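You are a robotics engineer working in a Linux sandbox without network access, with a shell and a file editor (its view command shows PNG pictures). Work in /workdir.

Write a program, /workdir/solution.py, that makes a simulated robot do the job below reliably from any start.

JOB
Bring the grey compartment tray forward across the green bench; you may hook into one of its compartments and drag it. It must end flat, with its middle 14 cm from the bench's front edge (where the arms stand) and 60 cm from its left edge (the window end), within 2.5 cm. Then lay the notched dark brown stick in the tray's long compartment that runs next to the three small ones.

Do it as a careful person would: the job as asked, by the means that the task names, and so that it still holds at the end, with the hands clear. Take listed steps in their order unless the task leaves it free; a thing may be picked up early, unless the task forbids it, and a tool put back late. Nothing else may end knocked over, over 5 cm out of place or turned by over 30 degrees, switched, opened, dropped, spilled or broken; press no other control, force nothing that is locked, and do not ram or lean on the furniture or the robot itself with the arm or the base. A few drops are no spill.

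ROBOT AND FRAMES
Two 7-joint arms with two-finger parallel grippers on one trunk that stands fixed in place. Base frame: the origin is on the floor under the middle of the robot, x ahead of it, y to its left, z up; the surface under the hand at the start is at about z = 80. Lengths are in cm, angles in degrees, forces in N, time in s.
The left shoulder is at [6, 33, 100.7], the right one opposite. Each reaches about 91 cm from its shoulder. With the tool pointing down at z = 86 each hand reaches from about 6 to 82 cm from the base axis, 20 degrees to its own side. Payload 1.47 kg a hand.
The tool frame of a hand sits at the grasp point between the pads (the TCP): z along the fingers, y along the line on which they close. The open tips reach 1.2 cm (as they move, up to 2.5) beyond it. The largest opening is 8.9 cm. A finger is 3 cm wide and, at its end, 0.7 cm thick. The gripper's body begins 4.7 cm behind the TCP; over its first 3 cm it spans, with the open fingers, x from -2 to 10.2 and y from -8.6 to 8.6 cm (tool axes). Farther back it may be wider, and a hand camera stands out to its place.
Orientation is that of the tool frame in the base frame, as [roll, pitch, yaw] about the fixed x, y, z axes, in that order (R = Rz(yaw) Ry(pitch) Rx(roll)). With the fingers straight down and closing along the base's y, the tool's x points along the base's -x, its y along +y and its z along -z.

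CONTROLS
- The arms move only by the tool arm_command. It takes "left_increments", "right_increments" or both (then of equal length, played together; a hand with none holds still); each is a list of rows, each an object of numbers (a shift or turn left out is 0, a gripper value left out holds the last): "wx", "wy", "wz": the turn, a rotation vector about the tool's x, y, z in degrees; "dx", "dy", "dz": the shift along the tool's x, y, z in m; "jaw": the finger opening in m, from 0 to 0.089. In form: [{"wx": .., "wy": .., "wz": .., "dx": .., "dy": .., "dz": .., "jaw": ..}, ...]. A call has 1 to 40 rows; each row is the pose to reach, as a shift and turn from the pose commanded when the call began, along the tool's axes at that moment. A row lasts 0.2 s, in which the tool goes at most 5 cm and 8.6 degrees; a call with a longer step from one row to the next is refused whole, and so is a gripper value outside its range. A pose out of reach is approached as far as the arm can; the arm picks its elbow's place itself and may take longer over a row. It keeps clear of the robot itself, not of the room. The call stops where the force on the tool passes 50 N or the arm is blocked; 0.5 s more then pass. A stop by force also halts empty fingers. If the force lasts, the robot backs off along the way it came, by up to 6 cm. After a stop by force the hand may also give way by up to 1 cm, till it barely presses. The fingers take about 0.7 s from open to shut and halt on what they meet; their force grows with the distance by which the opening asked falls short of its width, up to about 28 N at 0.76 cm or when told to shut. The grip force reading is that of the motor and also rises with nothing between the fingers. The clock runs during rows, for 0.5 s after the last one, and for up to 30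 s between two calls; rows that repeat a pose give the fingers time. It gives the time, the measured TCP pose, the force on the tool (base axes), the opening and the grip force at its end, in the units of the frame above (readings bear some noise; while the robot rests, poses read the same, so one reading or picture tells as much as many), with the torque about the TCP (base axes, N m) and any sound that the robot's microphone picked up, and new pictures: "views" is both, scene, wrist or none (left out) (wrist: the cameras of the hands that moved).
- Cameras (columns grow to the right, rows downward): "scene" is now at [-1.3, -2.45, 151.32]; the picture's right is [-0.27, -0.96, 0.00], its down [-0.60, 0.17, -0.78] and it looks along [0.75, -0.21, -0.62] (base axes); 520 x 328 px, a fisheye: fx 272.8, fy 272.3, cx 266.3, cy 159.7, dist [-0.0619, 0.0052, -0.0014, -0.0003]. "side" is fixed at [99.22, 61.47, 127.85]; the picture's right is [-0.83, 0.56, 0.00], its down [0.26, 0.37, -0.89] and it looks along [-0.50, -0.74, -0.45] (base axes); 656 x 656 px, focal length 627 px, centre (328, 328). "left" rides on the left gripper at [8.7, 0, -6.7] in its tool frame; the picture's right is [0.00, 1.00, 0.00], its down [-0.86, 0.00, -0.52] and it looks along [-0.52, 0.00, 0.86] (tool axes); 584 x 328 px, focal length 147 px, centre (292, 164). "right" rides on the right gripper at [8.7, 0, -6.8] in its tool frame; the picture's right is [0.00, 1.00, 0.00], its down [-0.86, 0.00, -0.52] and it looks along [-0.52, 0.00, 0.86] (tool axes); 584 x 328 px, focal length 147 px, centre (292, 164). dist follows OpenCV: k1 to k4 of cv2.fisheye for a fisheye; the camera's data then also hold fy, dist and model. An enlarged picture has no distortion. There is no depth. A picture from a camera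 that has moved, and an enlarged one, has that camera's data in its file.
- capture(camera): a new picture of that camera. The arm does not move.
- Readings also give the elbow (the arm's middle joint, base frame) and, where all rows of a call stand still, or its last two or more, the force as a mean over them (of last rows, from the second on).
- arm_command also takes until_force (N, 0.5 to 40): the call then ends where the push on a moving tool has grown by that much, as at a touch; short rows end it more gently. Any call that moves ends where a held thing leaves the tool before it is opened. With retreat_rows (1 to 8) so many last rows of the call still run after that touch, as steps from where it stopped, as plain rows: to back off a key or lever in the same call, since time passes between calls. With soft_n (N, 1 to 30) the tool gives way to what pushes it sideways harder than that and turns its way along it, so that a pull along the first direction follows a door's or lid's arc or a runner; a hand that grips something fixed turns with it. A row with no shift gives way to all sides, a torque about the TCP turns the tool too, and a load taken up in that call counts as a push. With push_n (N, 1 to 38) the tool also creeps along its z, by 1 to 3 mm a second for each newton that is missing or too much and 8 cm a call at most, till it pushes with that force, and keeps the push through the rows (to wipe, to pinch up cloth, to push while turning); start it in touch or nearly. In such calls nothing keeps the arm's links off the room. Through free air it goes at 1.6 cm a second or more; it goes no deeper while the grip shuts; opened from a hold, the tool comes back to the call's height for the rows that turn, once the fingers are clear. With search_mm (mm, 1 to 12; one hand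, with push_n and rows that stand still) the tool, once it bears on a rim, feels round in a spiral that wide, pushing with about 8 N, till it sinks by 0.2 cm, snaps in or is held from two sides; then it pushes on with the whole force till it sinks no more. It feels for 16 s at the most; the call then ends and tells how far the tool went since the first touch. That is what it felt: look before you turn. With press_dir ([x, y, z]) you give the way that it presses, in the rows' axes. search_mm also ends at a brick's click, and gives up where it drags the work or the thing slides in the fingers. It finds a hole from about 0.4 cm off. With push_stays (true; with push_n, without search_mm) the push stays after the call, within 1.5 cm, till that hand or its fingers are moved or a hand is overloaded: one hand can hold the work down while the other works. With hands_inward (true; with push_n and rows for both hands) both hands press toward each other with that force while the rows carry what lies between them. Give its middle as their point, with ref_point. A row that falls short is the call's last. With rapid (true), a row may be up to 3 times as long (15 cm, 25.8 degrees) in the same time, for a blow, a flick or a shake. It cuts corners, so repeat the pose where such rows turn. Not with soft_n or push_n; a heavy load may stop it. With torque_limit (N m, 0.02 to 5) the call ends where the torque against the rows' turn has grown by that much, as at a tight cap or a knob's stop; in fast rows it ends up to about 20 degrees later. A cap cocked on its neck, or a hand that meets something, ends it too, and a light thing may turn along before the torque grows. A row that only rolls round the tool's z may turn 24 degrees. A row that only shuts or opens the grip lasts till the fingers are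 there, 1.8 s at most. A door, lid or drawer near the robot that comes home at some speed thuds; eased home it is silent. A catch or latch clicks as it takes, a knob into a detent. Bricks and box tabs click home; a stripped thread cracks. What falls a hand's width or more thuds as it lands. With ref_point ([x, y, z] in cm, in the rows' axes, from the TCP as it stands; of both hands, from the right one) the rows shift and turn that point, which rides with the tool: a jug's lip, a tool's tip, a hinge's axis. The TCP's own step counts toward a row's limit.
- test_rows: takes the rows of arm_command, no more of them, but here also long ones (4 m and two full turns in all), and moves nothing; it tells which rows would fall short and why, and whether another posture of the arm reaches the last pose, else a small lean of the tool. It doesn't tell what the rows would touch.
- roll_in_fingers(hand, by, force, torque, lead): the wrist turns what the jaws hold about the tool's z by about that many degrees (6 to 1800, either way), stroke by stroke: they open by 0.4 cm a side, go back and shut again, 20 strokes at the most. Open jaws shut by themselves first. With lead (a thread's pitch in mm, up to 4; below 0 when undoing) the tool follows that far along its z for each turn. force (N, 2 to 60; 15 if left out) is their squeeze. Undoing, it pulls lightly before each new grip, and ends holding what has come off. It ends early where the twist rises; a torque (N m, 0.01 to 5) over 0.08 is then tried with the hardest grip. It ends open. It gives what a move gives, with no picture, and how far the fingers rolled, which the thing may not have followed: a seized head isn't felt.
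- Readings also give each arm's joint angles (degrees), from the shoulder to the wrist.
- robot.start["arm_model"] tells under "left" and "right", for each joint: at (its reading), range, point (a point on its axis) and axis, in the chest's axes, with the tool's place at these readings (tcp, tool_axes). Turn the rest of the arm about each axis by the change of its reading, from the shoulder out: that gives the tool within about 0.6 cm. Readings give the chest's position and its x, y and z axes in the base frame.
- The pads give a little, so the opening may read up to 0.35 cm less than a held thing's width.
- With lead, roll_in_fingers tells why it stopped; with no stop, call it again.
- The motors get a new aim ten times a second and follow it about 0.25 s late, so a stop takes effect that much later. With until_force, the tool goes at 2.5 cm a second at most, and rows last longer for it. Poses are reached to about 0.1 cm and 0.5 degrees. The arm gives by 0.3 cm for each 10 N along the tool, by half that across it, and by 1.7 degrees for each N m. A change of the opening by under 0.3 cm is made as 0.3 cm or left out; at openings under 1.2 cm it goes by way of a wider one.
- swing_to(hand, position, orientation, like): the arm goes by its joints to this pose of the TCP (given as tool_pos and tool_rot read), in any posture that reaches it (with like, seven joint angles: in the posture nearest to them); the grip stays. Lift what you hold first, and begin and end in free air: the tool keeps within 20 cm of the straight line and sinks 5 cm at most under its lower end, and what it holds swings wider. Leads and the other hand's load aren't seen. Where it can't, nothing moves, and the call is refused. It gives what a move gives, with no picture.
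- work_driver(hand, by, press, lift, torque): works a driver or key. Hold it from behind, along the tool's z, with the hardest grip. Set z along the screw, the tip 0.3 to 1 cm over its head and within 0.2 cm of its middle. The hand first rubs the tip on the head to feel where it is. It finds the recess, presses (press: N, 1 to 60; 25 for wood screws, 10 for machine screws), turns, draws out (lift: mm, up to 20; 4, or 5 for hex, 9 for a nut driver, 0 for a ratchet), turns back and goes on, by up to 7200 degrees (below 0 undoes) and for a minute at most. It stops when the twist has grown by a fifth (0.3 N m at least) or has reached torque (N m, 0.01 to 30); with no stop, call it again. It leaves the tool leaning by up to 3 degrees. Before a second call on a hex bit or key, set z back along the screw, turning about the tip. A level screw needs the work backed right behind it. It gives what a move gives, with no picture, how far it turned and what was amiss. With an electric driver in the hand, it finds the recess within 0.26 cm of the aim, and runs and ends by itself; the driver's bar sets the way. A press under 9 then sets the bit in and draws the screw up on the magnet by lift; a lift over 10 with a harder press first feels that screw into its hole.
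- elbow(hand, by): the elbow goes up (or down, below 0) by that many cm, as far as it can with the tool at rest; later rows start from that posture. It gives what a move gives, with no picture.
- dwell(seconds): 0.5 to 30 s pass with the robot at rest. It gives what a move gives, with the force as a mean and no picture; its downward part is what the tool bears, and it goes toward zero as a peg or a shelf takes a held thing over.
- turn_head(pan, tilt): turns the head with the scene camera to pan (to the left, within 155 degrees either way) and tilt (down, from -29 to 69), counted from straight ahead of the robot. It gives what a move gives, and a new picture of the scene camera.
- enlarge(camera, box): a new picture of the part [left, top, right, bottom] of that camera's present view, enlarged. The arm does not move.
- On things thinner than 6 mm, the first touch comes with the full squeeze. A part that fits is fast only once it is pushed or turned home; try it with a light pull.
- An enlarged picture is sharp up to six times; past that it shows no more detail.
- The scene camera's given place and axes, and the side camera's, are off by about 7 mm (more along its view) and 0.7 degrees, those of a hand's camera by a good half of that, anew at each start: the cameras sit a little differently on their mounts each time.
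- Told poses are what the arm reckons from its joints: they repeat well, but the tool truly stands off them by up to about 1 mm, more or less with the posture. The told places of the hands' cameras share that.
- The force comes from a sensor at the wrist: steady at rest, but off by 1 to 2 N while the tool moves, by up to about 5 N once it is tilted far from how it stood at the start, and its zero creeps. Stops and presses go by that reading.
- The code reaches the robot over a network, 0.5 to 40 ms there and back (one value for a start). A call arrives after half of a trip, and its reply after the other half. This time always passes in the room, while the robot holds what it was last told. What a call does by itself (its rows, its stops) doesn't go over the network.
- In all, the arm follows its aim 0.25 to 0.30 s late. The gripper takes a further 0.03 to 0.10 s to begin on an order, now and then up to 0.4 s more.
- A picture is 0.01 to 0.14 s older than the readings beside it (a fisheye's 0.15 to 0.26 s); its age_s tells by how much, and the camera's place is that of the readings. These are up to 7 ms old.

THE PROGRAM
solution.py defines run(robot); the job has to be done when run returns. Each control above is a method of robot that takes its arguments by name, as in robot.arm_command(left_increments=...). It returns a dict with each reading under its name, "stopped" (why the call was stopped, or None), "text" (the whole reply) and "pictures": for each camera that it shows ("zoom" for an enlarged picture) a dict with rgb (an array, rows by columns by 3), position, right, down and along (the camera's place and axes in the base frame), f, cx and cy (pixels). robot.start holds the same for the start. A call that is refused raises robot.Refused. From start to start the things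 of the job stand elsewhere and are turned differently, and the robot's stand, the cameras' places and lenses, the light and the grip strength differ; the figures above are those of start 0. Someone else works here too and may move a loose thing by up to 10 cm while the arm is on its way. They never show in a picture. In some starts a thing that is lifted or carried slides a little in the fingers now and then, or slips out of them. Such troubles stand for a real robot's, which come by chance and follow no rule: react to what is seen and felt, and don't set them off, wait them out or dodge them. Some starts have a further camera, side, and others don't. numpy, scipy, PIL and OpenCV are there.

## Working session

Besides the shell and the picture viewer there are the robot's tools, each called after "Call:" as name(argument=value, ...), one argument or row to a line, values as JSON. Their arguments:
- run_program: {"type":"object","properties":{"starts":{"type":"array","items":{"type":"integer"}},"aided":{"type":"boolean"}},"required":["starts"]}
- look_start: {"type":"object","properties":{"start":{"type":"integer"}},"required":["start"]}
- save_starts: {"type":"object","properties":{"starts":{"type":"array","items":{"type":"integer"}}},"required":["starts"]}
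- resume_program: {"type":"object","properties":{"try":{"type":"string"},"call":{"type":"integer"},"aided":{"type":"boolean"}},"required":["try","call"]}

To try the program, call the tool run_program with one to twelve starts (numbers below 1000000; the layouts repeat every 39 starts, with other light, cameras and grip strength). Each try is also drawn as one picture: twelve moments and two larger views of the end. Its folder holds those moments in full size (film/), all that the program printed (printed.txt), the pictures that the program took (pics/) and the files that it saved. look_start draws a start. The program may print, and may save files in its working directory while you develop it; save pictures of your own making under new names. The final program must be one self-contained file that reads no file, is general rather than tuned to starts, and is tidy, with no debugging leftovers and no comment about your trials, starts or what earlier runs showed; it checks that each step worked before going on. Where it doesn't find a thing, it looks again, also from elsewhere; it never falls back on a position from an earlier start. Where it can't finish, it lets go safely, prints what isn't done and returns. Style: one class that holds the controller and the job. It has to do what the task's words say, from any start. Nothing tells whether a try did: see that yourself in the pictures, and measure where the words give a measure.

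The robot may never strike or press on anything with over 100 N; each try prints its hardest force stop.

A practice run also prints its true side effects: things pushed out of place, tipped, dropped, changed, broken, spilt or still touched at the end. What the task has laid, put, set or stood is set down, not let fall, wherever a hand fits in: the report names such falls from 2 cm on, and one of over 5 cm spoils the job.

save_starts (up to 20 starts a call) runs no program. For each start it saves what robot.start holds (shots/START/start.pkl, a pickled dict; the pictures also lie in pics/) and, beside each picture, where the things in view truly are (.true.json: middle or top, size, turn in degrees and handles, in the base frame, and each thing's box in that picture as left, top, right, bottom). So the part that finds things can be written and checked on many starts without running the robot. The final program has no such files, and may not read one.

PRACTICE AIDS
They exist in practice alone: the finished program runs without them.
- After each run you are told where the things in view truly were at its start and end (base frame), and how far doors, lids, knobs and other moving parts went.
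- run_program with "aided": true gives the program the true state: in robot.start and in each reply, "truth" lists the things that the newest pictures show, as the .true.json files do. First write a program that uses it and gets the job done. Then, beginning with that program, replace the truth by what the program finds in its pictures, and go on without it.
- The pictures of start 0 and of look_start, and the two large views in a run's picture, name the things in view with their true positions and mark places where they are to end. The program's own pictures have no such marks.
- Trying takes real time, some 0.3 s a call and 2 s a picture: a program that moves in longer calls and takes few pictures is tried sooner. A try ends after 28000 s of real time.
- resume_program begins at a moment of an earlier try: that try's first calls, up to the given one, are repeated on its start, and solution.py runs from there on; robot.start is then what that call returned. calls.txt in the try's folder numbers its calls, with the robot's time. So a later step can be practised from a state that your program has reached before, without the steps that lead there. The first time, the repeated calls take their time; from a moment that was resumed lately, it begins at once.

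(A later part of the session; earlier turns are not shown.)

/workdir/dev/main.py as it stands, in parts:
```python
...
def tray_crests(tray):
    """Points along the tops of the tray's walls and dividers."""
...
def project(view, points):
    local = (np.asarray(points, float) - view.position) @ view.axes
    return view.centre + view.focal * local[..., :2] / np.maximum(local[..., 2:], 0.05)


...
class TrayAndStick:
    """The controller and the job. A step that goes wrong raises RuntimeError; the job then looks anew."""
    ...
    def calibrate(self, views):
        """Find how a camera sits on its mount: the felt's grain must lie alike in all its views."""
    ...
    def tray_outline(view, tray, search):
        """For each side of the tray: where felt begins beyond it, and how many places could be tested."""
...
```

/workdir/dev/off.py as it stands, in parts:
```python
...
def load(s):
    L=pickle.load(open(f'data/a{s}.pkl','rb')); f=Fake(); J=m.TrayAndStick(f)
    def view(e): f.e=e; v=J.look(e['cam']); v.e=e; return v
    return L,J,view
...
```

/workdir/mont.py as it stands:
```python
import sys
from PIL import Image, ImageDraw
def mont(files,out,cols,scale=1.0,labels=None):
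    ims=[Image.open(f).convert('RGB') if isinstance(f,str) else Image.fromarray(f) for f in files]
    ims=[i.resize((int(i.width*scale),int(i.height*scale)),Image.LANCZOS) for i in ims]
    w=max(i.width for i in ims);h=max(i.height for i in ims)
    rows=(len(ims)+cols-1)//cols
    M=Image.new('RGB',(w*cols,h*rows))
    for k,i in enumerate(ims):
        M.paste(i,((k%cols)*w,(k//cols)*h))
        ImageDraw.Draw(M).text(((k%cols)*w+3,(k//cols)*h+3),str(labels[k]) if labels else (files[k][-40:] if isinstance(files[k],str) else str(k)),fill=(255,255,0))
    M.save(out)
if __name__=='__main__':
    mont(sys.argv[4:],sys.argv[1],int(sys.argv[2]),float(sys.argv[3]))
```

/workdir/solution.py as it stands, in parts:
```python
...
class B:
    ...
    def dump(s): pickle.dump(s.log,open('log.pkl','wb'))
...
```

```bash
cd /workdir; sed -n 280,620p dev/main.py
```

```text
    # ------------------------------------------------------------------ seeing

    def look(self, hand):
        """A picture of a hand's camera with its colour measures and the part that the gripper leaves free."""
        reply = self.robot.capture(camera=hand)
        self.readings.update(reply)
        picture = reply["pictures"][hand]
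        view = SimpleNamespace(
            hand=hand, shape=picture["rgb"].shape[:2], grey=picture["rgb"].mean(2),
            focal=picture["f"], centre=np.array([picture["cx"], picture["cy"]]),
            told_position=np.array(picture["position"], float),
            told_axes=np.array([picture["right"], picture["down"], picture["along"]], float).T)
        mount_camera(view, self.mount[hand])
        view.seen = ~self.gripper_mask(view, 0.3 if self.mount[hand].any() else 0.9)
        red, green, blue = cv2.split(cv2.GaussianBlur(picture["rgb"].astype(np.float32), (0, 0), 0.7))
        greenness = (green - np.maximum(red, blue)) / (green + 12)
        greenish = view.seen & (greenness > 0.1)
        if not greenish.any():
            raise RuntimeError(f"the {hand} camera shows no green bench")
        view.greenness = greenness / np.median(greenness[greenish])
        view.felt = view.seen & (view.greenness > 0.4)
        view.redness = (red - green) / (red + green + 20)
        view.lightness = green / np.median(green[greenish])
        return view

    def gripper_mask(self, view, margin):
        position, axes = self.frame(view.hand)
        inner = self.gap(view.hand) / 2
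        tip = TIP - 5 + np.sqrt(25 - (inner - 1.1) ** 2)
        knuckle = (1.5, inner, inner + 1.8, tip - 4.6)
        pieces = (((1.5, inner, inner + 1.2, tip + margin), knuckle),      # each level: |x|, y from, y to, z
                  (knuckle, (2.0, 1.0, 6.0 + 0.6 * inner, -6.0)),
                  ((2.2, 0.0, 5.5, -5.0), (3.7, 0.0, 6.5, -9.0)))
        mask = np.zeros(view.shape, bool)
        for side, levels in itertools.product((1, -1), pieces):
            points = [(sign * (x + margin), side * y, z) for x, low, high, z in levels
                      for sign in (1, -1) for y in (low - margin, high + margin)]
            mask |= covered(view, np.array(points) @ axes.T + position)
        return mask

    def calibrate(self, views):
        """Find how a camera sits on its mount: the felt's grain must lie alike in all its views."""
        step, half, mount = 0.15, 18, np.zeros(6)
        middle = np.mean([view.told_position[:2] for view in views], 0)
        cells = at_height(grid(middle - 27, middle + 27, step), BENCH_Z)
        for search in (14, 4):
            maps = []
            for view in views:
                mount_camera(view, mount)
                grain = np.log(sample(view, view.grey, cells) + 10)
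                grain = cv2.GaussianBlur(grain, (0, 0), 0.8) - cv2.GaussianBlur(grain, (0, 0), 4)
                maps.append((view, grain, sample(view, view.felt, cells) > 0.99))
            pairs = []
            for (one, grain, felt), (other, other_grain, other_felt) in itertools.combinations(maps, 2):
                matches = self.match_grain(grain, other_grain, felt & other_felt, half, search)
                if len(matches):
                    points = at_height(cells[0, 0, :2] + step * matches, BENCH_Z)
                    pairs.append((one, project(one, points[:, 0]), other, project(other, points[:, 1])))

            def misfit(trial):
                for view in views:
                    mount_camera(view, trial)
                gaps = [cast(one, here, BENCH_Z) - cast(other, there, BENCH_Z) for one, here, other, there in pairs]
                return np.concatenate([gap.ravel() for gap in gaps] + [0.1 * trial])

            fit = least_squares(misfit, least_squares(misfit, mount, loss="soft_l1", f_scale=0.1).x,
                                loss="cauchy", f_scale=0.08)
            mount = fit.x
        for view in views:
            mount_camera(view, mount)
        self.mount[views[0].hand] = mount
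        return len(pairs) >= 3 and np.count_nonzero(np.abs(fit.fun) < 0.08) > 80

    @staticmethod
    def match_grain(one, other, usable, half, search):
        """Pairs of cells at which two maps show the same patch."""
        def patch(image, cell, size):
            return image[cell[0] - size:cell[0] + size + 1, cell[1] - size:cell[1] + size + 1]

        matches = []
        for cell in itertools.product(range(half + search, len(one) - half - search, 24), repeat=2):
            if not patch(usable, cell, half + 3).all():
                continue
            score = cv2.matchTemplate(patch(other, cell, half + search), patch(one, cell, half),
                                      cv2.TM_CCOEFF_NORMED)
            peak = np.array(np.unravel_index(score.argmax(), score.shape))
            if score.max() > 0.3 and np.abs(peak - search).max() < search:
                top = patch(score, peak, 1)
                fine = [0.5 * (a - c) / (a + c - 2 * b - 1e-9) for a, b, c in (top[:, 1], top[1])]
                matches.append([cell, cell + peak - search + fine])
        return np.array(matches)

    @staticmethod
    def find_edge(views, inward):
        """The straight end of the felt whose inward normal is near the angle `inward`, or None."""
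        cells = turned(grid([-60, -60], [30, 60], 0.2), inward) + [50, 45]
        points = []
        for view in views:
            felt = sample(view, view.greenness * view.seen, at_height(cells, BENCH_Z)) > 0.45
            felt = cv2.morphologyEx(felt.astype(np.uint8), cv2.MORPH_OPEN, np.ones((15, 15))) > 0
            seen = sample(view, view.seen, at_height(cells, BENCH_Z)) > 0.99
            first, lines = felt.argmax(0), np.arange(felt.shape[1])
            ends = (first > 6) & seen[first - 6, lines]
            points.append((cells[first, lines] + cells[first - 1, lines])[ends] / 2)
        points = np.vstack(points)
        near = np.zeros(len(points), bool)
        for angle in inward + np.arange(-25, 25, 0.5):
            depth = points @ direction(angle)
            ordered = np.sort(depth)
            counts = np.searchsorted(ordered, ordered + 0.8) - np.arange(len(ordered))
            if len(counts) and counts.max() > near.sum():
                near = np.abs(depth - ordered[counts.argmax()] - 0.4) <= 0.4
        if near.sum() < 100:
            return None
        middle = points[near].mean(0)
        normal = np.linalg.svd(points[near] - middle, full_matrices=False)[2][1]
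        normal *= np.sign(normal @ direction(inward))
        return normal, normal @ middle

    def inside_bench(self, points):
        """Distance from the nearer of the front and the left edge."""
        return np.minimum(*(points @ normal - offset for normal, offset in (self.front, self.left)))

    def work_area(self, step):
        return grid(self.goal - [GOAL_FROM_FRONT + 2, 75], self.goal + [58, 45], step)

    def find_tray(self, views):
        """Search the whole bench for the tray; its pose, or None."""
        cells = self.work_area(0.5)
        points = at_height(cells, RIM_Z)
        felt, seen = np.zeros((2,) + cells.shape[:2], bool)
        for view in views:
            felt |= sample(view, view.felt, points) > 0.5
            behind = cast(view, project(view, points), BENCH_Z)
            seen |= (sample(view, view.seen, points) > 0.5) & (self.inside_bench(behind) > 0)
        evidence = np.where(felt, -1.0, seen)
        guess = best_rectangle(evidence, cells, 0.5, 6, TRAY_HALF, (0.0, 2.5), 0.8)[1]
        tray = self.fit_tray(views, guess)
        if tray is None:
            return None
        return max((tray, tray + [0, 0, 180]), key=lambda pose: self.divider_contrast(views, pose))

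    @staticmethod
    def divider_contrast(views, tray):
        """How clearly the pictures show lines where this pose puts the dividers."""
        total = 0.0
        for view, (start, end) in itertools.product(views, DIVIDERS):
            across = turned(end - start, 90) / np.linalg.norm(end - start)
            band = np.linspace(start, end, 16)[2:-2, None] + np.linspace(-0.5, 0.5, 11)[:, None] * across
            points = at_height(from_tray(tray, band), DIVIDER_Z)
            seen = (sample(view, view.seen, points) > 0.99).all(1)
            if seen.sum() > 5:
                shade = np.log(sample(view, view.grey, points)[seen] + 10)
                total += np.abs(np.median(np.diff(shade), 0)).sum()
        return total

    @staticmethod
    def tray_outline(view, tray, search):
        """For each side of the tray: where felt begins beyond it, and how many places could be tested."""
        eye = to_tray(tray, view.position)
        offsets = np.arange(-search, search, 0.04)
        for axis, sign in itertools.product((0, 1), (1, -1)):
            normal, along = sign * np.eye(2)[axis], np.eye(2)[1 - axis]
            beyond = eye @ normal - TRAY_HALF[axis]
            shows_foot = beyond * (RIM_Z - BENCH_Z) > FOOT_INSET * (view.position[2] - RIM_Z)
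            inset, z = (FOOT_INSET, BENCH_Z + 0.2) if shows_foot else (0.0, RIM_Z)
            span = TRAY_HALF[1 - axis] - 2.2 - inset
            line = np.outer(np.arange(-span, span, 0.6), along) + normal * (TRAY_HALF[axis] - inset)
            rays = at_height(from_tray(tray, line[:, None] + offsets[:, None] * normal), z)
            usable = (sample(view, view.seen, rays) > 0.99).all(1)
            first = (sample(view, view.greenness, rays) > 0.4).argmax(1)
            found = usable & (first > 0)
            yield SimpleNamespace(axis=axis, normal=normal, offset=TRAY_HALF[axis] - inset, tested=usable.sum(),
                                  weight=0.4 if shows_foot else 1.0, points=rays[found, first[found]])

    def fit_tray(self, views, guess):
        """Fit the tray's outline near a guess; its pose, or None if it doesn't stand flat there."""
        tray = np.array(guess, float)
        for search in (2.5, 1.0, 0.6):
            sides = [side for view in views for side in self.tray_outline(view, tray, search)]

            def misfit(trial):
                gaps = [side.weight * (to_tray(trial, side.points) @ side.normal - side.offset - trial[3])
                        for side in sides]
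                return np.concatenate(gaps + [0.01 * (trial[:3] - guess), [0.5 * trial[3]]])

            fit = least_squares(misfit, least_squares(misfit, np.r_[tray, 0], loss="soft_l1", f_scale=0.3).x,
                                loss="cauchy", f_scale=0.15)
            tray = fit.x[:3]
        close = np.abs(fit.fun[:-4]) < 0.25
        axes = np.concatenate([np.full(len(side.points), side.axis) for side in sides])
        if min(close[axes == 0].sum(), close[axes == 1].sum()) < 8 or abs(fit.x[3]) > 0.45:
            return None
        if close.sum() < 0.45 * sum(side.tested for side in sides):
            return None
        inner = at_height(from_tray(tray, grid(1 - TRAY_HALF, TRAY_HALF - 1, 1.0)), RIM_Z)
        return tray if all(sample(view, view.felt, inner).mean() < 0.03 for view in views) else None

    def refresh_tray(self, view):
        """Take the tray's pose from this view, where it is or wherever it has got to."""
        tray = self.fit_tray([view], self.tray)
        if tray is None:
            tray = self.find_tray([view])
        if tray is None:
            raise RuntimeError("the tray is not where it was")
        self.tray = tray

    def stick_masks(self, view):
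        """Pixels of the stick's dark brown, and the wider set that may be any part of it."""
        on_tray = covered(view, tray_corners(self.tray)) & view.seen
        neutral = np.median(view.redness[on_tray]) if on_tray.sum() > 300 else 0.0
        brown = view.seen & ~view.felt & (view.redness > neutral + 0.055) & (view.redness < 0.38)
        near_tray = cv2.dilate(on_tray.astype(np.uint8), np.ones((9, 9))) > 0
        return brown, np.where(near_tray, brown, view.seen & ~view.felt)

    def stick_outline(self, view):
        """Search one view for the stick; a rough pose and the pixels of its outline, or None."""
        brown, solid = self.stick_masks(view)
        cells = self.work_area(0.33)
        points = at_height(cells, BENCH_Z + 0.8)
        evidence = sample(view, brown * np.where(view.lightness < 1.0, 1.0, 0.3), points)
        evidence *= self.inside_bench(cells) > 0.8
        score, (x, y, heading) = best_rectangle(evidence, cells, 0.33, 10, STICK_HALF[:2] - 0.15, (0.8, 2.0), 1.5)
        if score < 0.5:
            return None
        guess = np.array([x, y, BENCH_Z + STICK_HALF[2], heading, 0.0])
        blob = solid & covered(view, from_stick(guess, corners(STICK_HALF + [2.2, 1.0, 0.5])))
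        blob = cv2.morphologyEx(blob.astype(np.uint8), cv2.MORPH_CLOSE, np.ones((3, 3)))
        contour = max(cv2.findContours(blob, cv2.RETR_EXTERNAL, cv2.CHAIN_APPROX_NONE)[0], key=len)[:, 0]
        open_view = cv2.erode(view.seen.astype(np.uint8), np.ones((5, 5)), borderValue=0)
        contour = contour[open_view[contour[:, 1], contour[:, 0]] > 0]
        if len(contour) < 20:
            return None
        return SimpleNamespace(view=view, score=score, guess=guess, pixels=contour + 0.5)

    def find_stick(self, views):
        """The stick's pose, or None. Two views tell its height and pitch where the tray may prop it up."""
        outlines = sorted(filter(None, map(self.stick_outline, views)), key=lambda outline: -outline.score)
        if not outlines:
            return None
        guess = outlines[0].guess
        outlines = [outline for outline in outlines if np.linalg.norm((outline.guess - guess)[:2]) < 6]
        firmness = 0.1 if len(outlines) > 1 and self.near_tray(guess) else 5.0

        def misfit(trial):
            box = from_stick(trial, corners(STICK_HALF))
            gaps = []
            for outline in outlines:
                view = outline.view
                pixel = (trial[:3] - view.position) @ view.axes[:, 2] / view.focal
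                gaps.append(pixel * (hull_distance(outline.pixels, project(view, box)) + 0.5))
            return np.concatenate(gaps + [(trial - guess) * [0.01, 0.01, firmness, 0.001, 0.1 * firmness]])

        fit = least_squares(misfit, least_squares(misfit, guess, x_scale=[1, 1, 1, 10, 10]).x,
                            x_scale=[1, 1, 1, 10, 10], loss="soft_l1", f_scale=0.2)
        if np.median(np.abs(fit.fun)) > 0.45:
            return None
        stick = fit.x
        floor = FLOOR_Z if self.in_tray(stick) else BENCH_Z
        if stick[2] < floor + STICK_HALF[2] + 0.6 and abs(stick[4]) < 10:
            stick[2], stick[4] = floor + STICK_HALF[2], 0.0
        return stick

    def find_clutter(self, views):
        """Points of the bench that are taken by anything but the tray and the stick."""
        cells = self.work_area(0.5)
        points = at_height(cells, BENCH_Z)
        felt, seen = np.zeros((2,) + cells.shape[:2], bool)
        for view in views:
            known = covered(view, tray_corners(self.tray))
            if self.stick is not None:
                known |= covered(view, from_stick(self.stick, corners(STICK_HALF + 0.7)))
            known = cv2.dilate(known.astype(np.uint8), np.ones((7, 7))) > 0
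            felt |= sample(view, view.felt, points) > 0.8
            seen |= sample(view, view.seen & ~known, points) > 0.99
        taken = (seen & ~felt & (self.inside_bench(cells) > 1.5)).astype(np.uint8)
        _, labels, stats, _ = cv2.connectedComponentsWithStats(taken)
        rim = taken > cv2.erode(taken, np.ones((3, 3)))
        return cells[rim & (stats[labels, cv2.CC_STAT_AREA] >= 4)]

    # ------------------------------------------------------------------ judging and planning

    def tray_placed(self):
        return self.tray is not None and np.linalg.norm(self.tray[:2] - self.goal) < GOAL_SLACK

    def in_tray(self, stick):
        return box_distance(to_tray(self.tray, stick), TRAY_HALF) < 0

    def near_tray(self, stick):
        return box_distance(to_tray(self.tray, stick), TRAY_HALF) < STICK_HALF[0] + 2.5

    def stick_laid(self):
        """Whether the stick lies flat on the floor of its compartment."""
        if self.tray is None or self.stick is None or self.stick[2] > FLOOR_Z + STICK_HALF[2] or self.stick[4]:
            return False
        return box_distance(to_tray(self.tray, stick_axis(self.stick)) - [SLOT_X, 0], SLOT_HALF).max() < 0

    def plan_route(self, target):
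        """A way point and the target: a short way for the tray's middle that keeps it off other things."""
        start, things = self.tray[:2], self.clutter
        if self.stick is not None and not self.in_tray(self.stick):
            things = np.vstack([things, self.stick_footprint()])
        cells = grid(np.minimum(start, target) - [0, 10], np.maximum(start, target) + [1, 10], 1.0)
        room = np.full(cells.shape[:2], 3.5)
        for thing in things[np.linalg.norm(things - (start + target) / 2, axis=1) < 55]:
            room = np.minimum(room, box_distance(turned(thing - cells, -self.tray[2]), TRAY_HALF))
        vias = np.vstack([(start + target) / 2, cells[::2, ::2].reshape(-1, 2)])
        shares = np.linspace(0, 1, 25)[:, None, None]
        ways = np.concatenate([start + shares * (vias - start), vias + shares * (target - vias)])
        squeeze = 3.5 - map_coordinates(room, np.moveaxis(ways[1:] - cells[0, 0], -1, 0), order=1, mode="nearest")
        cost = (np.linalg.norm(np.diff(ways, axis=0), axis=-1) * (1 + squeeze ** 2)).sum(0)
        return [vias[cost.argmin()], target]

    def stick_footprint(self):
        side = turned([0, STICK_HALF[1]], self.stick[3])
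        return np.vstack([stick_axis(self.stick)[:, :2] + sign * side for sign in (1, -1)])

    def tray_distance(self, points, route):
        """Distance of each point from the tray at every stage of a route."""
        stops = [self.tray[:2]] + route
        stages = np.vstack([np.linspace(a, b, 25) for a, b in zip(stops, stops[1:])])
        return box_distance(turned(points - stages[:, None], -self.tray[2]), TRAY_HALF)

    def stick_in_way(self, route):
        """Whether the tray would hit the stick on this route, or end too close to it for the fingers."""
        if self.stick is None or self.in_tray(self.stick):
            return False
        distance = self.tray_distance(self.stick_footprint(), route).min(1)
        if distance.min() < min(1.0, distance[0] - 0.2):
            return True
        moved = np.r_[route[-1], self.tray[2]]
        return self.plan_grasp(self.stick_hand(), tray_crests(moved)).room < 0.8

    def plan_pinch(self, route):
        """The hand and its pose on a short divider, leaning just enough to reach the whole route."""
        heading = wrapped(self.tray[2], 0, 180)
        shifts = np.array([self.tray[:2]] + route) - self.tray[:2]
        for lean in range(20, 45, 4):
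            options = []
            for hand, side in itertools.product(SIDE, (1, -1)):
                pose = np.r_[from_tray(self.tray, PINCH * [1, side]), PINCH_Z, heading, lean]
```

```bash
cd /workdir; cat > dev/rec.py <<'EOF'


# ---------------- dev recorder
import pickle as _pk, sys as _sys, time as _time
class _Rec:
    def __init__(s, robot):
        s._r=robot; s.start=robot.start; s.Refused=robot.Refused; s.log=[]; s.T={}; s.J=None; s.clock=0
        s._up(robot.start)
    def _up(s,rep):
        for t in rep.get('truth',[]) or []: s.T[t['name']]=t
        s.clock=rep.get('clock',s.clock)
    def _stack(s):
        f=_sys._getframe(2); out=[]
        while f is not None:
            if 'self' in f.f_locals and f.f_locals['self'] is s.J: out.append(f.f_code.co_name)
            f=f.f_back
        return '<'.join(n for n in out if n not in('run','next_step','look','command','<listcomp>','look_with_both'))
    def _state(s):
        J=s.J
        return dict(tray=None if J.tray is None else np.array(J.tray),stick=None if J.stick is None else np.array(J.stick),goal=J.goal,front=J.front,left=J.left,mount={k:v.copy() for k,v in J.mount.items()},holder=J.holder,clutter=J.clutter)
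    def _add(s,rep,**kw):
        s._up(rep)
        s.log.append(dict(name=s._stack(),T=dict(s.T),fresh=[t['name'] for t in rep.get('truth',[]) or []],J=s._state(),st={k:v for k,v in rep.items() if k not in('pictures','arm_model','truth')},**kw))
        return rep
    def capture(s,camera):
        rep=s._r.capture(camera=camera); return s._add(rep,cam=camera,pic=rep['pictures'][camera])
    def arm_command(s,**kw):
        return s._add(s._r.arm_command(**kw),cam=None,kw=kw)
    def __getattr__(s,n):
        f=getattr(s._r,n)
        return lambda **kw: s._add(f(**kw),cam=None,kw=dict(kw,call=n))
def run(robot):
    r=_Rec(robot); r.J=TrayAndStick(r)
    try:
        if '_prelude' in globals(): _prelude(r,r.J)
        r.J.run()
    finally:
        r.log.append(dict(name='end',T=dict(r.T),fresh=[],J=r._state(),st={},cam=None,kw={}))
        _pk.dump(r.log,open('log.pkl','wb')); print('clock',r.clock,'calls',len(r.log),'cpu',round(_time.process_time(),1))
EOF
cat > dev/mk.sh <<'EOF'
#!/bin/bash
# dev build: main + optional prelude + recorder
cd /workdir; cat dev/main.py $1 dev/rec.py > solution.py
EOF
chmod +x dev/mk.sh; dev/mk.sh
```

```text
(no output)
```

Call:
run_program(
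  starts=[0],
  aided=true,
)

```text
start 0: the program ran to its end; ended at 348 s after 234 calls; force stops 0; side effects: none; picture: runs/007_start0/film.png
truly, at the start (base frame, cm): drawer tray middle [80.7, 5.8, 81.7], turned -90.0 degrees; green bench front strip top [50.5, 0.0, 80.0], turned -90.0 degrees; notched wooden stick middle [61.5, -20.8, 80.9], turned -113.0 degrees; tray top [82.1, 5.8, 80.4], turned -90.0 degrees
truly, at the end (base frame, cm): drawer tray middle [51.1, 14.9, 81.8], turned -90.0 degrees; green bench front strip top [50.5, 0.0, 80.0], turned -90.0 degrees; notched wooden stick middle [53.1, -8.2, 80.9], turned 180.0 degrees; tray top [52.5, 14.9, 80.4], turned -90.0 degrees; wired motor middle [72.5, -22.3, 80.8], turned 90.0 degrees; lolly stick middle [65.3, 42.5, 80.1], turned -92.0 degrees; lolly stick middle [67.5, 44.0, 80.1], turned -87.0 degrees; black push-in terminal middle [80.7, -29.1, 80.9], turned to 0.0 degrees (shut 0.0, open 90.0); hot glue stick middle [72.9, 38.1, 80.3], turned -171.0 degrees; red push-in terminal middle [80.7, -30.9, 80.9], turned to 0.0 degrees (shut 0.0, open 90.0); battery box switch middle [82.6, -30.0, 83.0], slid to -0.0 (shut 0.0, open 0.8); plywood base board middle [71.0, 60.0, 80.4], turned -86.0 degrees; hot glue stick middle [74.6, 36.5, 80.3], turned 177.0 degrees; sawn pine block middle [75.0, -38.5, 81.0], turned 5.0 degrees; battery box middle [83.9, -30.0, 81.3], turned -90.0 degrees; rechargeable block battery middle [85.0, -30.0, 83.8], turned -90.0 degrees
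truly, parts that move: battery box switch slides from 0 (shut) to 8 (open) mm: -0 at the start, -0 to -0 on the way, -0 at the end; red push-in terminal turns from 0 (shut) to 90 (open) degrees: 0 at the start, 0 to 0 on the way, 0 at the end; black push-in terminal turns from 0 (shut) to 90 (open) degrees: 0 at the start, 0 to 0 on the way, 0 at the end; glue gun trigger slides from 0 (shut) to 12 (open) mm: -0 at the start, -0 to -0 on the way, -0 at the end; glue gun switch slides from 0 (shut) to 8 (open) mm: 8 at the start, 8 to 8 on the way, 8 at the end
Looking again: the fingers did not get hold of the stick.
Looking again: the fingers did not get hold of the stick.
Looking again: the fingers did not get hold of the stick.
Looking again: the right hand fell short of its pose.
Looking again: the right hand fell short of its pose.
Looking again: the right hand fell short of its pose.
Looking again: the right hand fell short of its pose.
Looking again: the right hand fell short of its pose.
Looking again: the right hand fell short of its pose.
Looking again: the right hand fell short of its pose.
Looking again: the right hand fell short of its pose.
Not done: the stick was not seen lying in the long compartment.
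clock 347.7 calls 235 cpu 11.1
```

```bash
cd /workdir; cat > dev/trace.py <<'EOF'
import sys,pickle,numpy as np
sys.path[:0]=['dev','.']
import main as m
np.set_printoptions(suppress=True,linewidth=220,precision=1)
def pose(st,h):
    J=m.TrayAndStick.__new__(m.TrayAndStick); J.readings=st; return J.pose(h)
def tr(run,a=0,b=999):
    L=pickle.load(open(f'runs/{run}/log.pkl','rb'))
    for i,e in enumerate(L):
        if not a<=i<=b: continue
        st=e['st']; J=e['J']; T=e['T']
        hs=[e['cam']] if e['cam'] else [h for h in m.SIDE if h+'_increments' in e['kw']]
        s=f"{i} {st.get('clock',0):.0f} {'PIC' if e['cam'] else 'mv'} {e['name'][:48]} "
        if not e['cam']: s+=' '.join(f"{h[0]}{pose(st,h)} g{st[h+'_finger_gap']:.1f}" for h in hs)
        else: s+=hs[0]
        if st.get('stopped'): s+=' STOP '+st['stopped'][:40]
        if 'out of reach' in st.get('text',''): s+=' OOR'
        if i+1<len(L):
            N=L[i+1]['J']
            for k,n in(('tray','drawer tray'),('stick','notched wooden stick')):
                if N[k] is not None and (J[k] is None or np.abs(N[k]-J[k]).max()>1e-6):
                    s+=f" {k}={N[k]}"
                    if n in T: s+=f" true{np.array(T[n]['centre'])},{T[n]['yaw']+90:.0f},{T[n]['tilt']:.0f}"+('' if n in e['fresh'] else '(old)')
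        print(s)
if __name__=='__main__': tr(sys.argv[1],*map(int,sys.argv[2:]))
EOF
python3 dev/trace.py 007_start0 0 75
```

```text
0 2 mv move<measure_bench l[  52.    30.1   98.  -159.9   -0.1] g8.9 r[ 52.  -30.   98.  160.2   0. ] g8.9
1 0 PIC measure_bench left
2 0 PIC measure_bench right
3 6 mv move<measure_bench l[ 52.   36.   97.  -90.1  -0.3] g8.9 r[ 52.  -35.9  97.   89.8   0. ] g8.9
4 0 PIC measure_bench left
5 0 PIC measure_bench right
6 9 mv move<measure_bench l[ 46.   44.9 102.    0.    0.2] g8.9 r[ 46.  -45.1 102.    0.    0.3] g8.9
7 0 PIC measure_bench left
8 0 PIC measure_bench right
9 12 mv move<survey l[ 56.1  16.9 110.1   0.2  23.7] g8.9 r[ 56.  -16.9 109.9  -0.1  23.8] g8.9
10 0 PIC survey left
11 0 PIC survey right tray=[80.5  5.7  0.1] true[80.7  5.8 81.7],0,0 stick=[ 61.6 -20.8  80.5 -24.3   0. ] true[ 61.5 -20.8  80.9],-23,0
12 15 mv move<approach<take_divider<drag_tray l[75.   9.8 90.9 -0.3 20.1] g8.9 r[ 46.  -45.  103.9   0.    0. ] g8.9
13 17 mv set_jaw<take_divider<drag_tray l[75.   9.8 90.9 -0.3 20.1] g3.5
14 0 PIC take_divider<drag_tray left tray=[80.6  5.7  0.3] true[80.7  5.8 81.7],0,0
15 18 mv move<take_divider<drag_tray l[75.1  9.8 87.6  0.7 19.9] g3.5
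16 20 mv feel_to<take_divider<drag_tray l[75.1  9.8 83.9  0.2 19.9] g3.5
17 21 mv set_jaw<take_divider<drag_tray l[75.1  9.8 83.9  0.1 19.9] g0.4
18 0 PIC take_divider<drag_tray left tray=[80.7  5.8  0.2] true[80.7  5.8 81.8],0,0
19 23 mv move<drag_tray l[67.5 11.9 83.9  0.2 19.9] g0.4
20 0 PIC drag_tray left tray=[73.1  7.8  0.6] true[73.2  7.9 81.8],0,0
21 27 mv move<drag_tray l[45.5 18.8 83.9  0.2 20. ] g0.4
22 0 PIC drag_tray left tray=[51.2 14.8  0.6] true[51.1 14.8 81.8],0,0
23 28 mv set_jaw<drag_tray l[45.5 18.8 83.9  0.1 20. ] g2.0
24 30 mv move<rise<drag_tray l[45.4 18.9 92.   0.1 20. ] g2.0
25 32 mv move<survey l[ 56.   17.  110.    0.1  24.1] g8.9 r[ 55.9 -17.1 110.1   0.   23.8] g8.9
26 0 PIC survey left
27 0 PIC survey right tray=[51.1 14.8  0.3] true[51.1 14.9 81.8],0,0 stick=[ 61.6 -20.8  80.5 -25.3   0. ] true[ 61.5 -20.8  80.9],-23,0
28 38 mv move<approach<inspect_stick<pick_stick l[ 46.   45.  104.1  -0.2   0.2] g8.9 r[ 63.5 -21.6  93.  154.8  -0.1] g8.9
29 0 PIC inspect_stick<pick_stick right stick=[ 61.4 -20.9  80.5 -22.2   0. ] true[ 61.5 -20.8  80.9],-23,0
30 39 mv move<pick_stick r[ 61.3 -20.8  85.7 157.7   0. ] g4.5
31 41 mv feel_to<pick_stick r[ 61.4 -21.   82.7 157.7  -0. ] g4.5
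32 0 PIC stick_between_fingers<pick_stick right
33 43 mv move<pick_stick r[ 61.5 -21.   89.7 157.7   0. ] g4.5
34 44 mv set_jaw<pick_stick r[ 61.5 -21.   89.7 157.7   0. ] g8.9
35 45 mv move<approach<inspect_stick<pick_stick l[ 46.   45.  103.9  -0.2   0. ] g8.9 r[ 63.2 -21.6  93.  158.2  -0.1] g8.9
36 0 PIC inspect_stick<pick_stick right stick=[ 63.9 -27.2  80.5 -22.8   0. ] true[ 63.9 -27.1  80.9],-23,0
37 47 mv move<approach<inspect_stick<pick_stick l[ 46.   45.  104.    0.3   0. ] g8.9 r[ 65.8 -28.   92.9 157.1   0.4] g8.9
38 0 PIC inspect_stick<pick_stick right stick=[ 68.4 -57.2  82.7  -1.3  -0. ] true[ 63.9 -27.1  80.9],-23,0
39 52 mv move<approach<inspect_stick<pick_stick l[ 46.   45.  104.1   0.3   0. ] g8.9 r[ 66.4 -57.1  93.   -1.3   0.2] g8.9
40 0 PIC inspect_stick<pick_stick right stick=[ 74.3 -44.1  85.4   5.6   3.1] true[ 63.9 -27.1  80.9],-23,0
41 54 mv move<approach<inspect_stick<pick_stick l[ 45.9  45.  104.   -0.2  -0.4] g8.9 r[ 72.3 -44.3  93.    5.3   0.2] g8.9
42 0 PIC inspect_stick<pick_stick right stick=[ 63.7 -27.2  80.5 -23.9   0. ] true[ 63.9 -27.1  80.9],-23,0
43 57 mv move<survey l[ 56.   16.9 110.   -0.2  24.2] g8.9 r[ 55.9 -17.2 110.2   0.5  23.7] g8.9
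44 0 PIC survey left
45 0 PIC survey right tray=[51.1 14.8  0.4] true[51.1 14.9 81.8],0,0 stick=[ 64.  -27.2  80.5 -23.    0. ] true[ 63.9 -27.1  80.9],-23,0
46 63 mv move<approach<inspect_stick<pick_stick l[ 45.9  45.  104.    0.2   0.2] g8.9 r[ 65.9 -27.9  93.  156.8  -0. ] g8.9
47 0 PIC inspect_stick<pick_stick right stick=[ 69.1 -59.1  81.4  -8.1   0.1] true[ 63.9 -27.1  80.9],-23,0
48 69 mv move<approach<inspect_stick<pick_stick l[ 46.   45.  104.1  -0.3  -0.4] g8.9 r[ 67.2 -58.9  93.   -8.    0. ] g8.9
49 0 PIC inspect_stick<pick_stick right stick=[ 74.9 -42.3  83.3   1.5   0.2] true[ 63.9 -27.1  80.9],-23,0
50 71 mv move<approach<inspect_stick<pick_stick l[ 46.   45.  104.    0.2   0.2] g8.9 r[ 73.  -42.4  93.    1.5   0.2] g8.9
51 0 PIC inspect_stick<pick_stick right stick=[ 75.9 -40.3  85.9   7.5   0.2] true[ 63.9 -27.1  80.9],-23,0
52 72 mv move<pick_stick r[ 75.9 -40.3  91.    7.2   0.2] g4.5
53 74 mv feel_to<pick_stick r[ 76.  -40.3  88.2   7.7   0.2] g4.5
54 0 PIC stick_between_fingers<pick_stick right
55 76 mv move<pick_stick r[ 75.7 -40.4  94.2   7.6   0.3] g4.5 OOR
56 77 mv set_jaw<pick_stick r[ 75.7 -40.4  94.2   7.6   0.3] g8.8
57 78 mv move<approach<inspect_stick<pick_stick l[ 46.   45.  104.    0.2   0.1] g8.9 r[ 73.9 -40.5  93.    7.6   0.1] g8.8
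58 0 PIC inspect_stick<pick_stick right stick=[ 73.5 -57.1  83.9  -8.5  -3.2] true[ 63.9 -27.1  80.9],-23,0
59 81 mv move<approach<inspect_stick<pick_stick l[ 46.   45.  104.   -0.3   0.2] g8.9 r[ 71.5 -56.9  93.   -8.8   0. ] g8.8
60 0 PIC inspect_stick<pick_stick right stick=[ 63.9 -27.4  80.5 -26.7   0. ] true[ 63.9 -27.1  80.9],-23,0
61 84 mv move<survey l[ 56.1  17.  109.8   0.2  23.7] g8.9 r[ 55.9 -17.  110.1  -0.1  24. ] g8.8
62 0 PIC survey left
63 0 PIC survey right tray=[51.1 14.8  0.3] true[51.1 14.9 81.8],0,0 stick=[ 64.  -27.2  80.5 -23.8   0. ] true[ 63.9 -27.1  80.9],-23,0
64 90 mv move<approach<inspect_stick<pick_stick l[ 46.   45.  104.    0.1   0.1] g8.9 r[ 65.9 -28.   92.9 156.3  -0.1] g8.8
65 0 PIC inspect_stick<pick_stick right stick=[ 69.4 -60.4  80.5  -7.3   0. ] true[ 63.9 -27.1  80.9],-23,0
66 95 mv move<approach<inspect_stick<pick_stick l[ 46.   44.9 104.   -0.4   0.3] g8.9 r[ 67.5 -60.   92.9  -7.    0. ] g8.8
67 0 PIC inspect_stick<pick_stick right stick=[ 74.6 -44.7  85.1   6.    2. ] true[ 63.9 -27.1  80.9],-23,0
68 97 mv move<approach<inspect_stick<pick_stick l[ 46.   45.  104.    0.1  -0.4] g8.9 r[ 72.7 -44.9  93.    5.6  -0.2] g8.8
69 0 PIC inspect_stick<pick_stick right stick=[ 63.8 -27.3  80.5 -23.6   0. ] true[ 63.9 -27.1  80.9],-23,0
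70 103 mv move<approach<inspect_stick<pick_stick l[ 46.   45.1 104.    0.1   0.1] g8.9 r[ 65.6 -28.2  93.  156.7  -0.1] g8.8
71 0 PIC inspect_stick<pick_stick right stick=[ 69.4 -60.6  80.5  -7.9   0. ] true[ 63.9 -27.1  80.9],-23,0
72 108 mv move<approach<inspect_stick<pick_stick l[ 46.   45.  104.    0.1   0.1] g8.9 r[ 67.4 -60.3  93.   -8.   -0.3] g8.8
73 0 PIC inspect_stick<pick_stick right stick=[ 74.6 -45.   85.2   6.1   1.8] true[ 63.9 -27.1  80.9],-23,0
74 112 mv move<survey l[ 56.   16.9 109.8  -0.1  23.9] g8.9 r[ 56.  -16.9 109.9   0.   24.2] g8.8
75 0 PIC survey left
```

```bash
cd /workdir; cat > dev/pic.py <<'EOF'
import sys,pickle; sys.path[:0]=['dev','.']
from mont import mont
run,out,cols,scale=sys.argv[1:5]
L=pickle.load(open(f'runs/{run}/log.pkl','rb')); I=list(map(int,sys.argv[5:]))
mont([L[i]['pic']['rgb'] for i in I],out,int(cols),float(scale),[f"{i} {L[i]['name'][:30]}" for i in I])
EOF
python3 dev/pic.py 007_start0 pics/a.png 2 1.4 26 27 29 38 40 51
```

```text
(no output)
```

View /workdir/pics/a.png

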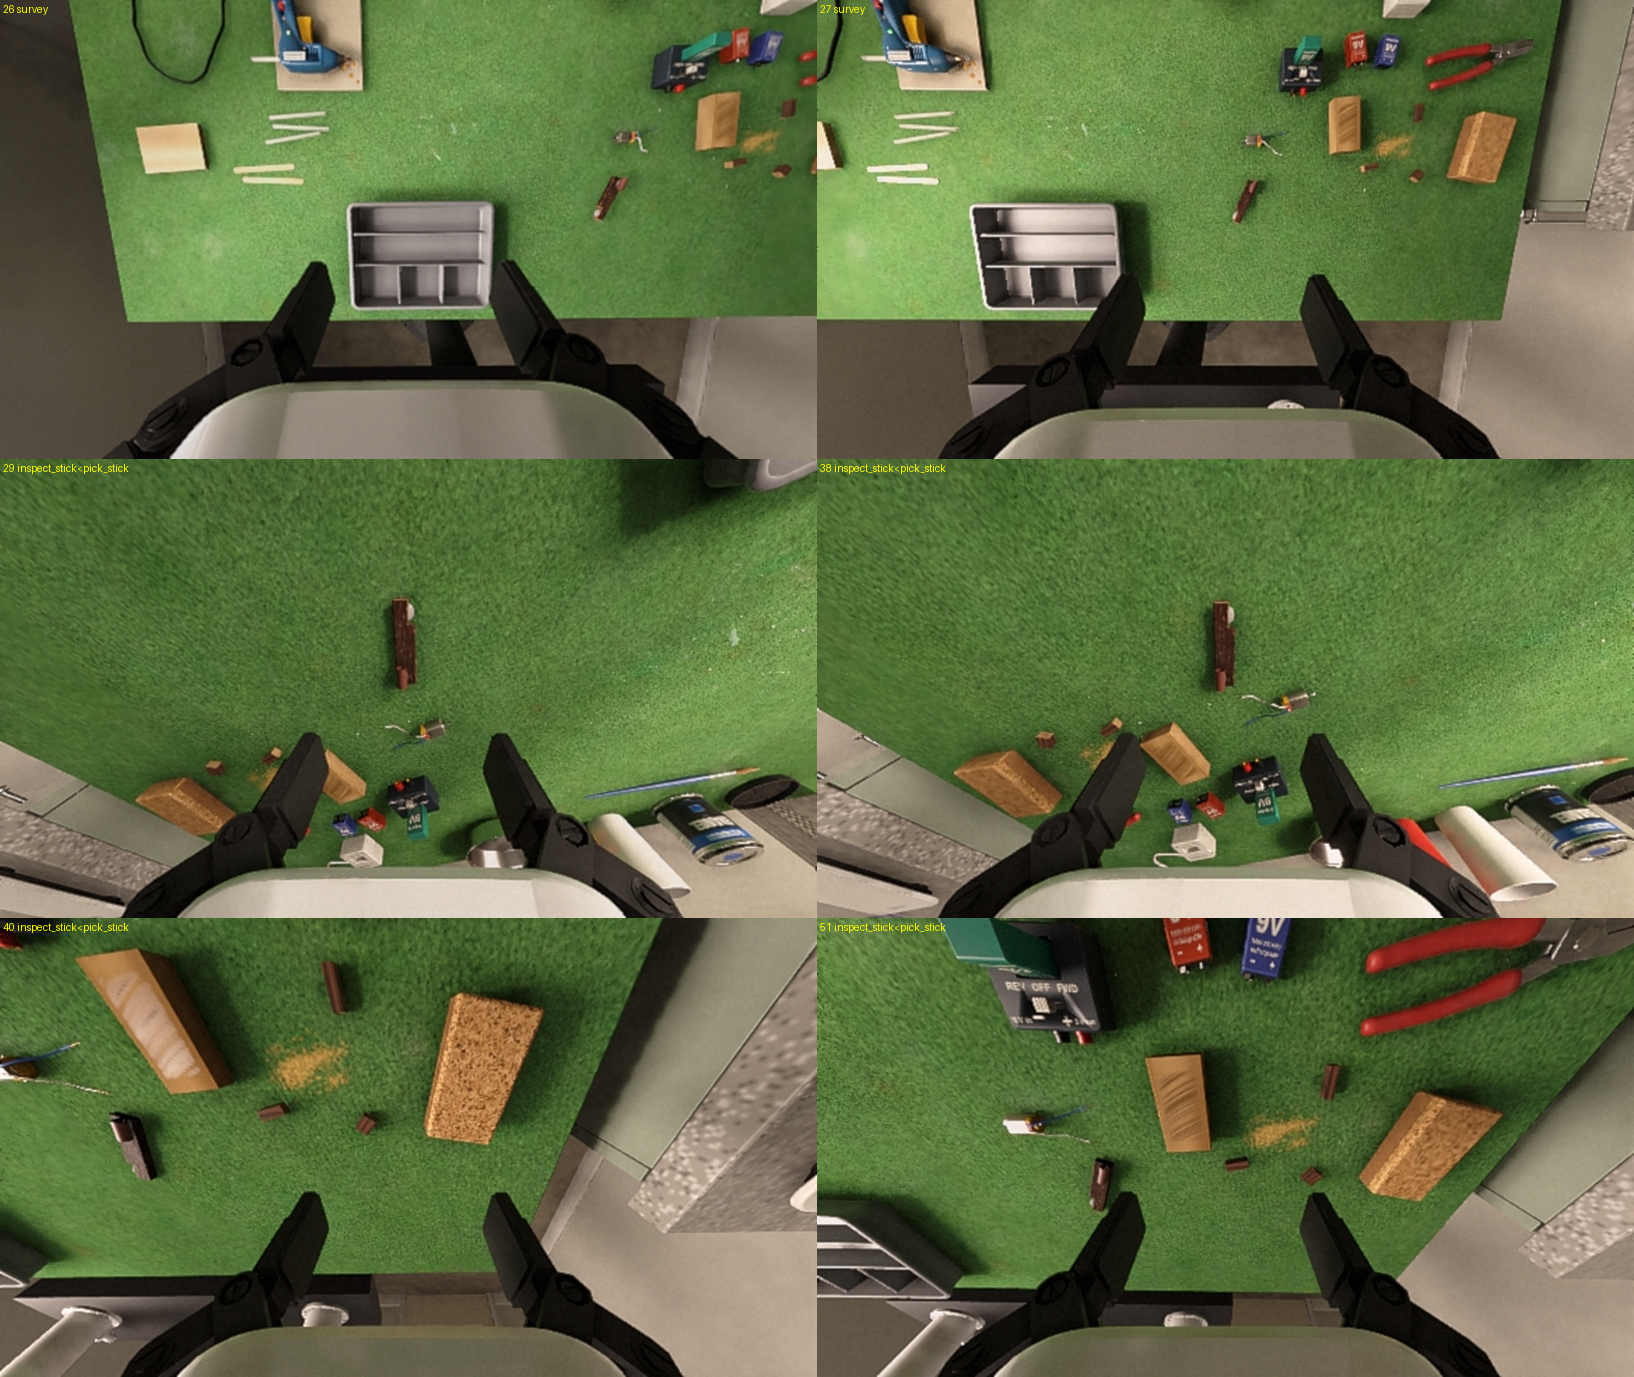

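```bash
cd /workdir; cat > dev/t1.py <<'EOF'
import sys; sys.path[:0]=['dev','.']
from off import *
from mont import mont
import cv2
ims=[]
for s in (0,1,13):
    L,J,view=load(s)
    V=[view(e) for e in L if e['name'] in 'A B C'.split()]
    ok=[J.calibrate([v for v in V if v.hand==h]) for h in m.SIDE]
    for e in L:
        if e['name'] in('over',) or (s==0 and e['name']=='gate') or (s==1 and e['name']=='pinch') or (s==13 and e['name']=='drag2'):
            v=view(e); im=e['pic']['rgb'].copy(); im[~v.seen]//=2; im[~v.seen,2]+=60
            im=cv2.resize(im,None,fx=1.4,fy=1.4,interpolation=cv2.INTER_CUBIC)
            T=e['T']['drawer tray']; t=np.r_[T['centre'][:2],T['yaw']+90]
            for sd in J.tray_outline(v,t,0.6):
                for p in m.project(v,sd.points): cv2.circle(im,tuple((p*1.4).astype(int)),2,(255,0,0),-1)
            for p in m.project(v,m.tray_crests(t)[::4]): cv2.circle(im,tuple((p*1.4).astype(int)),0,(255,255,0),-1)
            ims.append(im)
mont(ims,'pics/a.png',2)
EOF
python3 dev/t1.py
```

```text
(no output)
```

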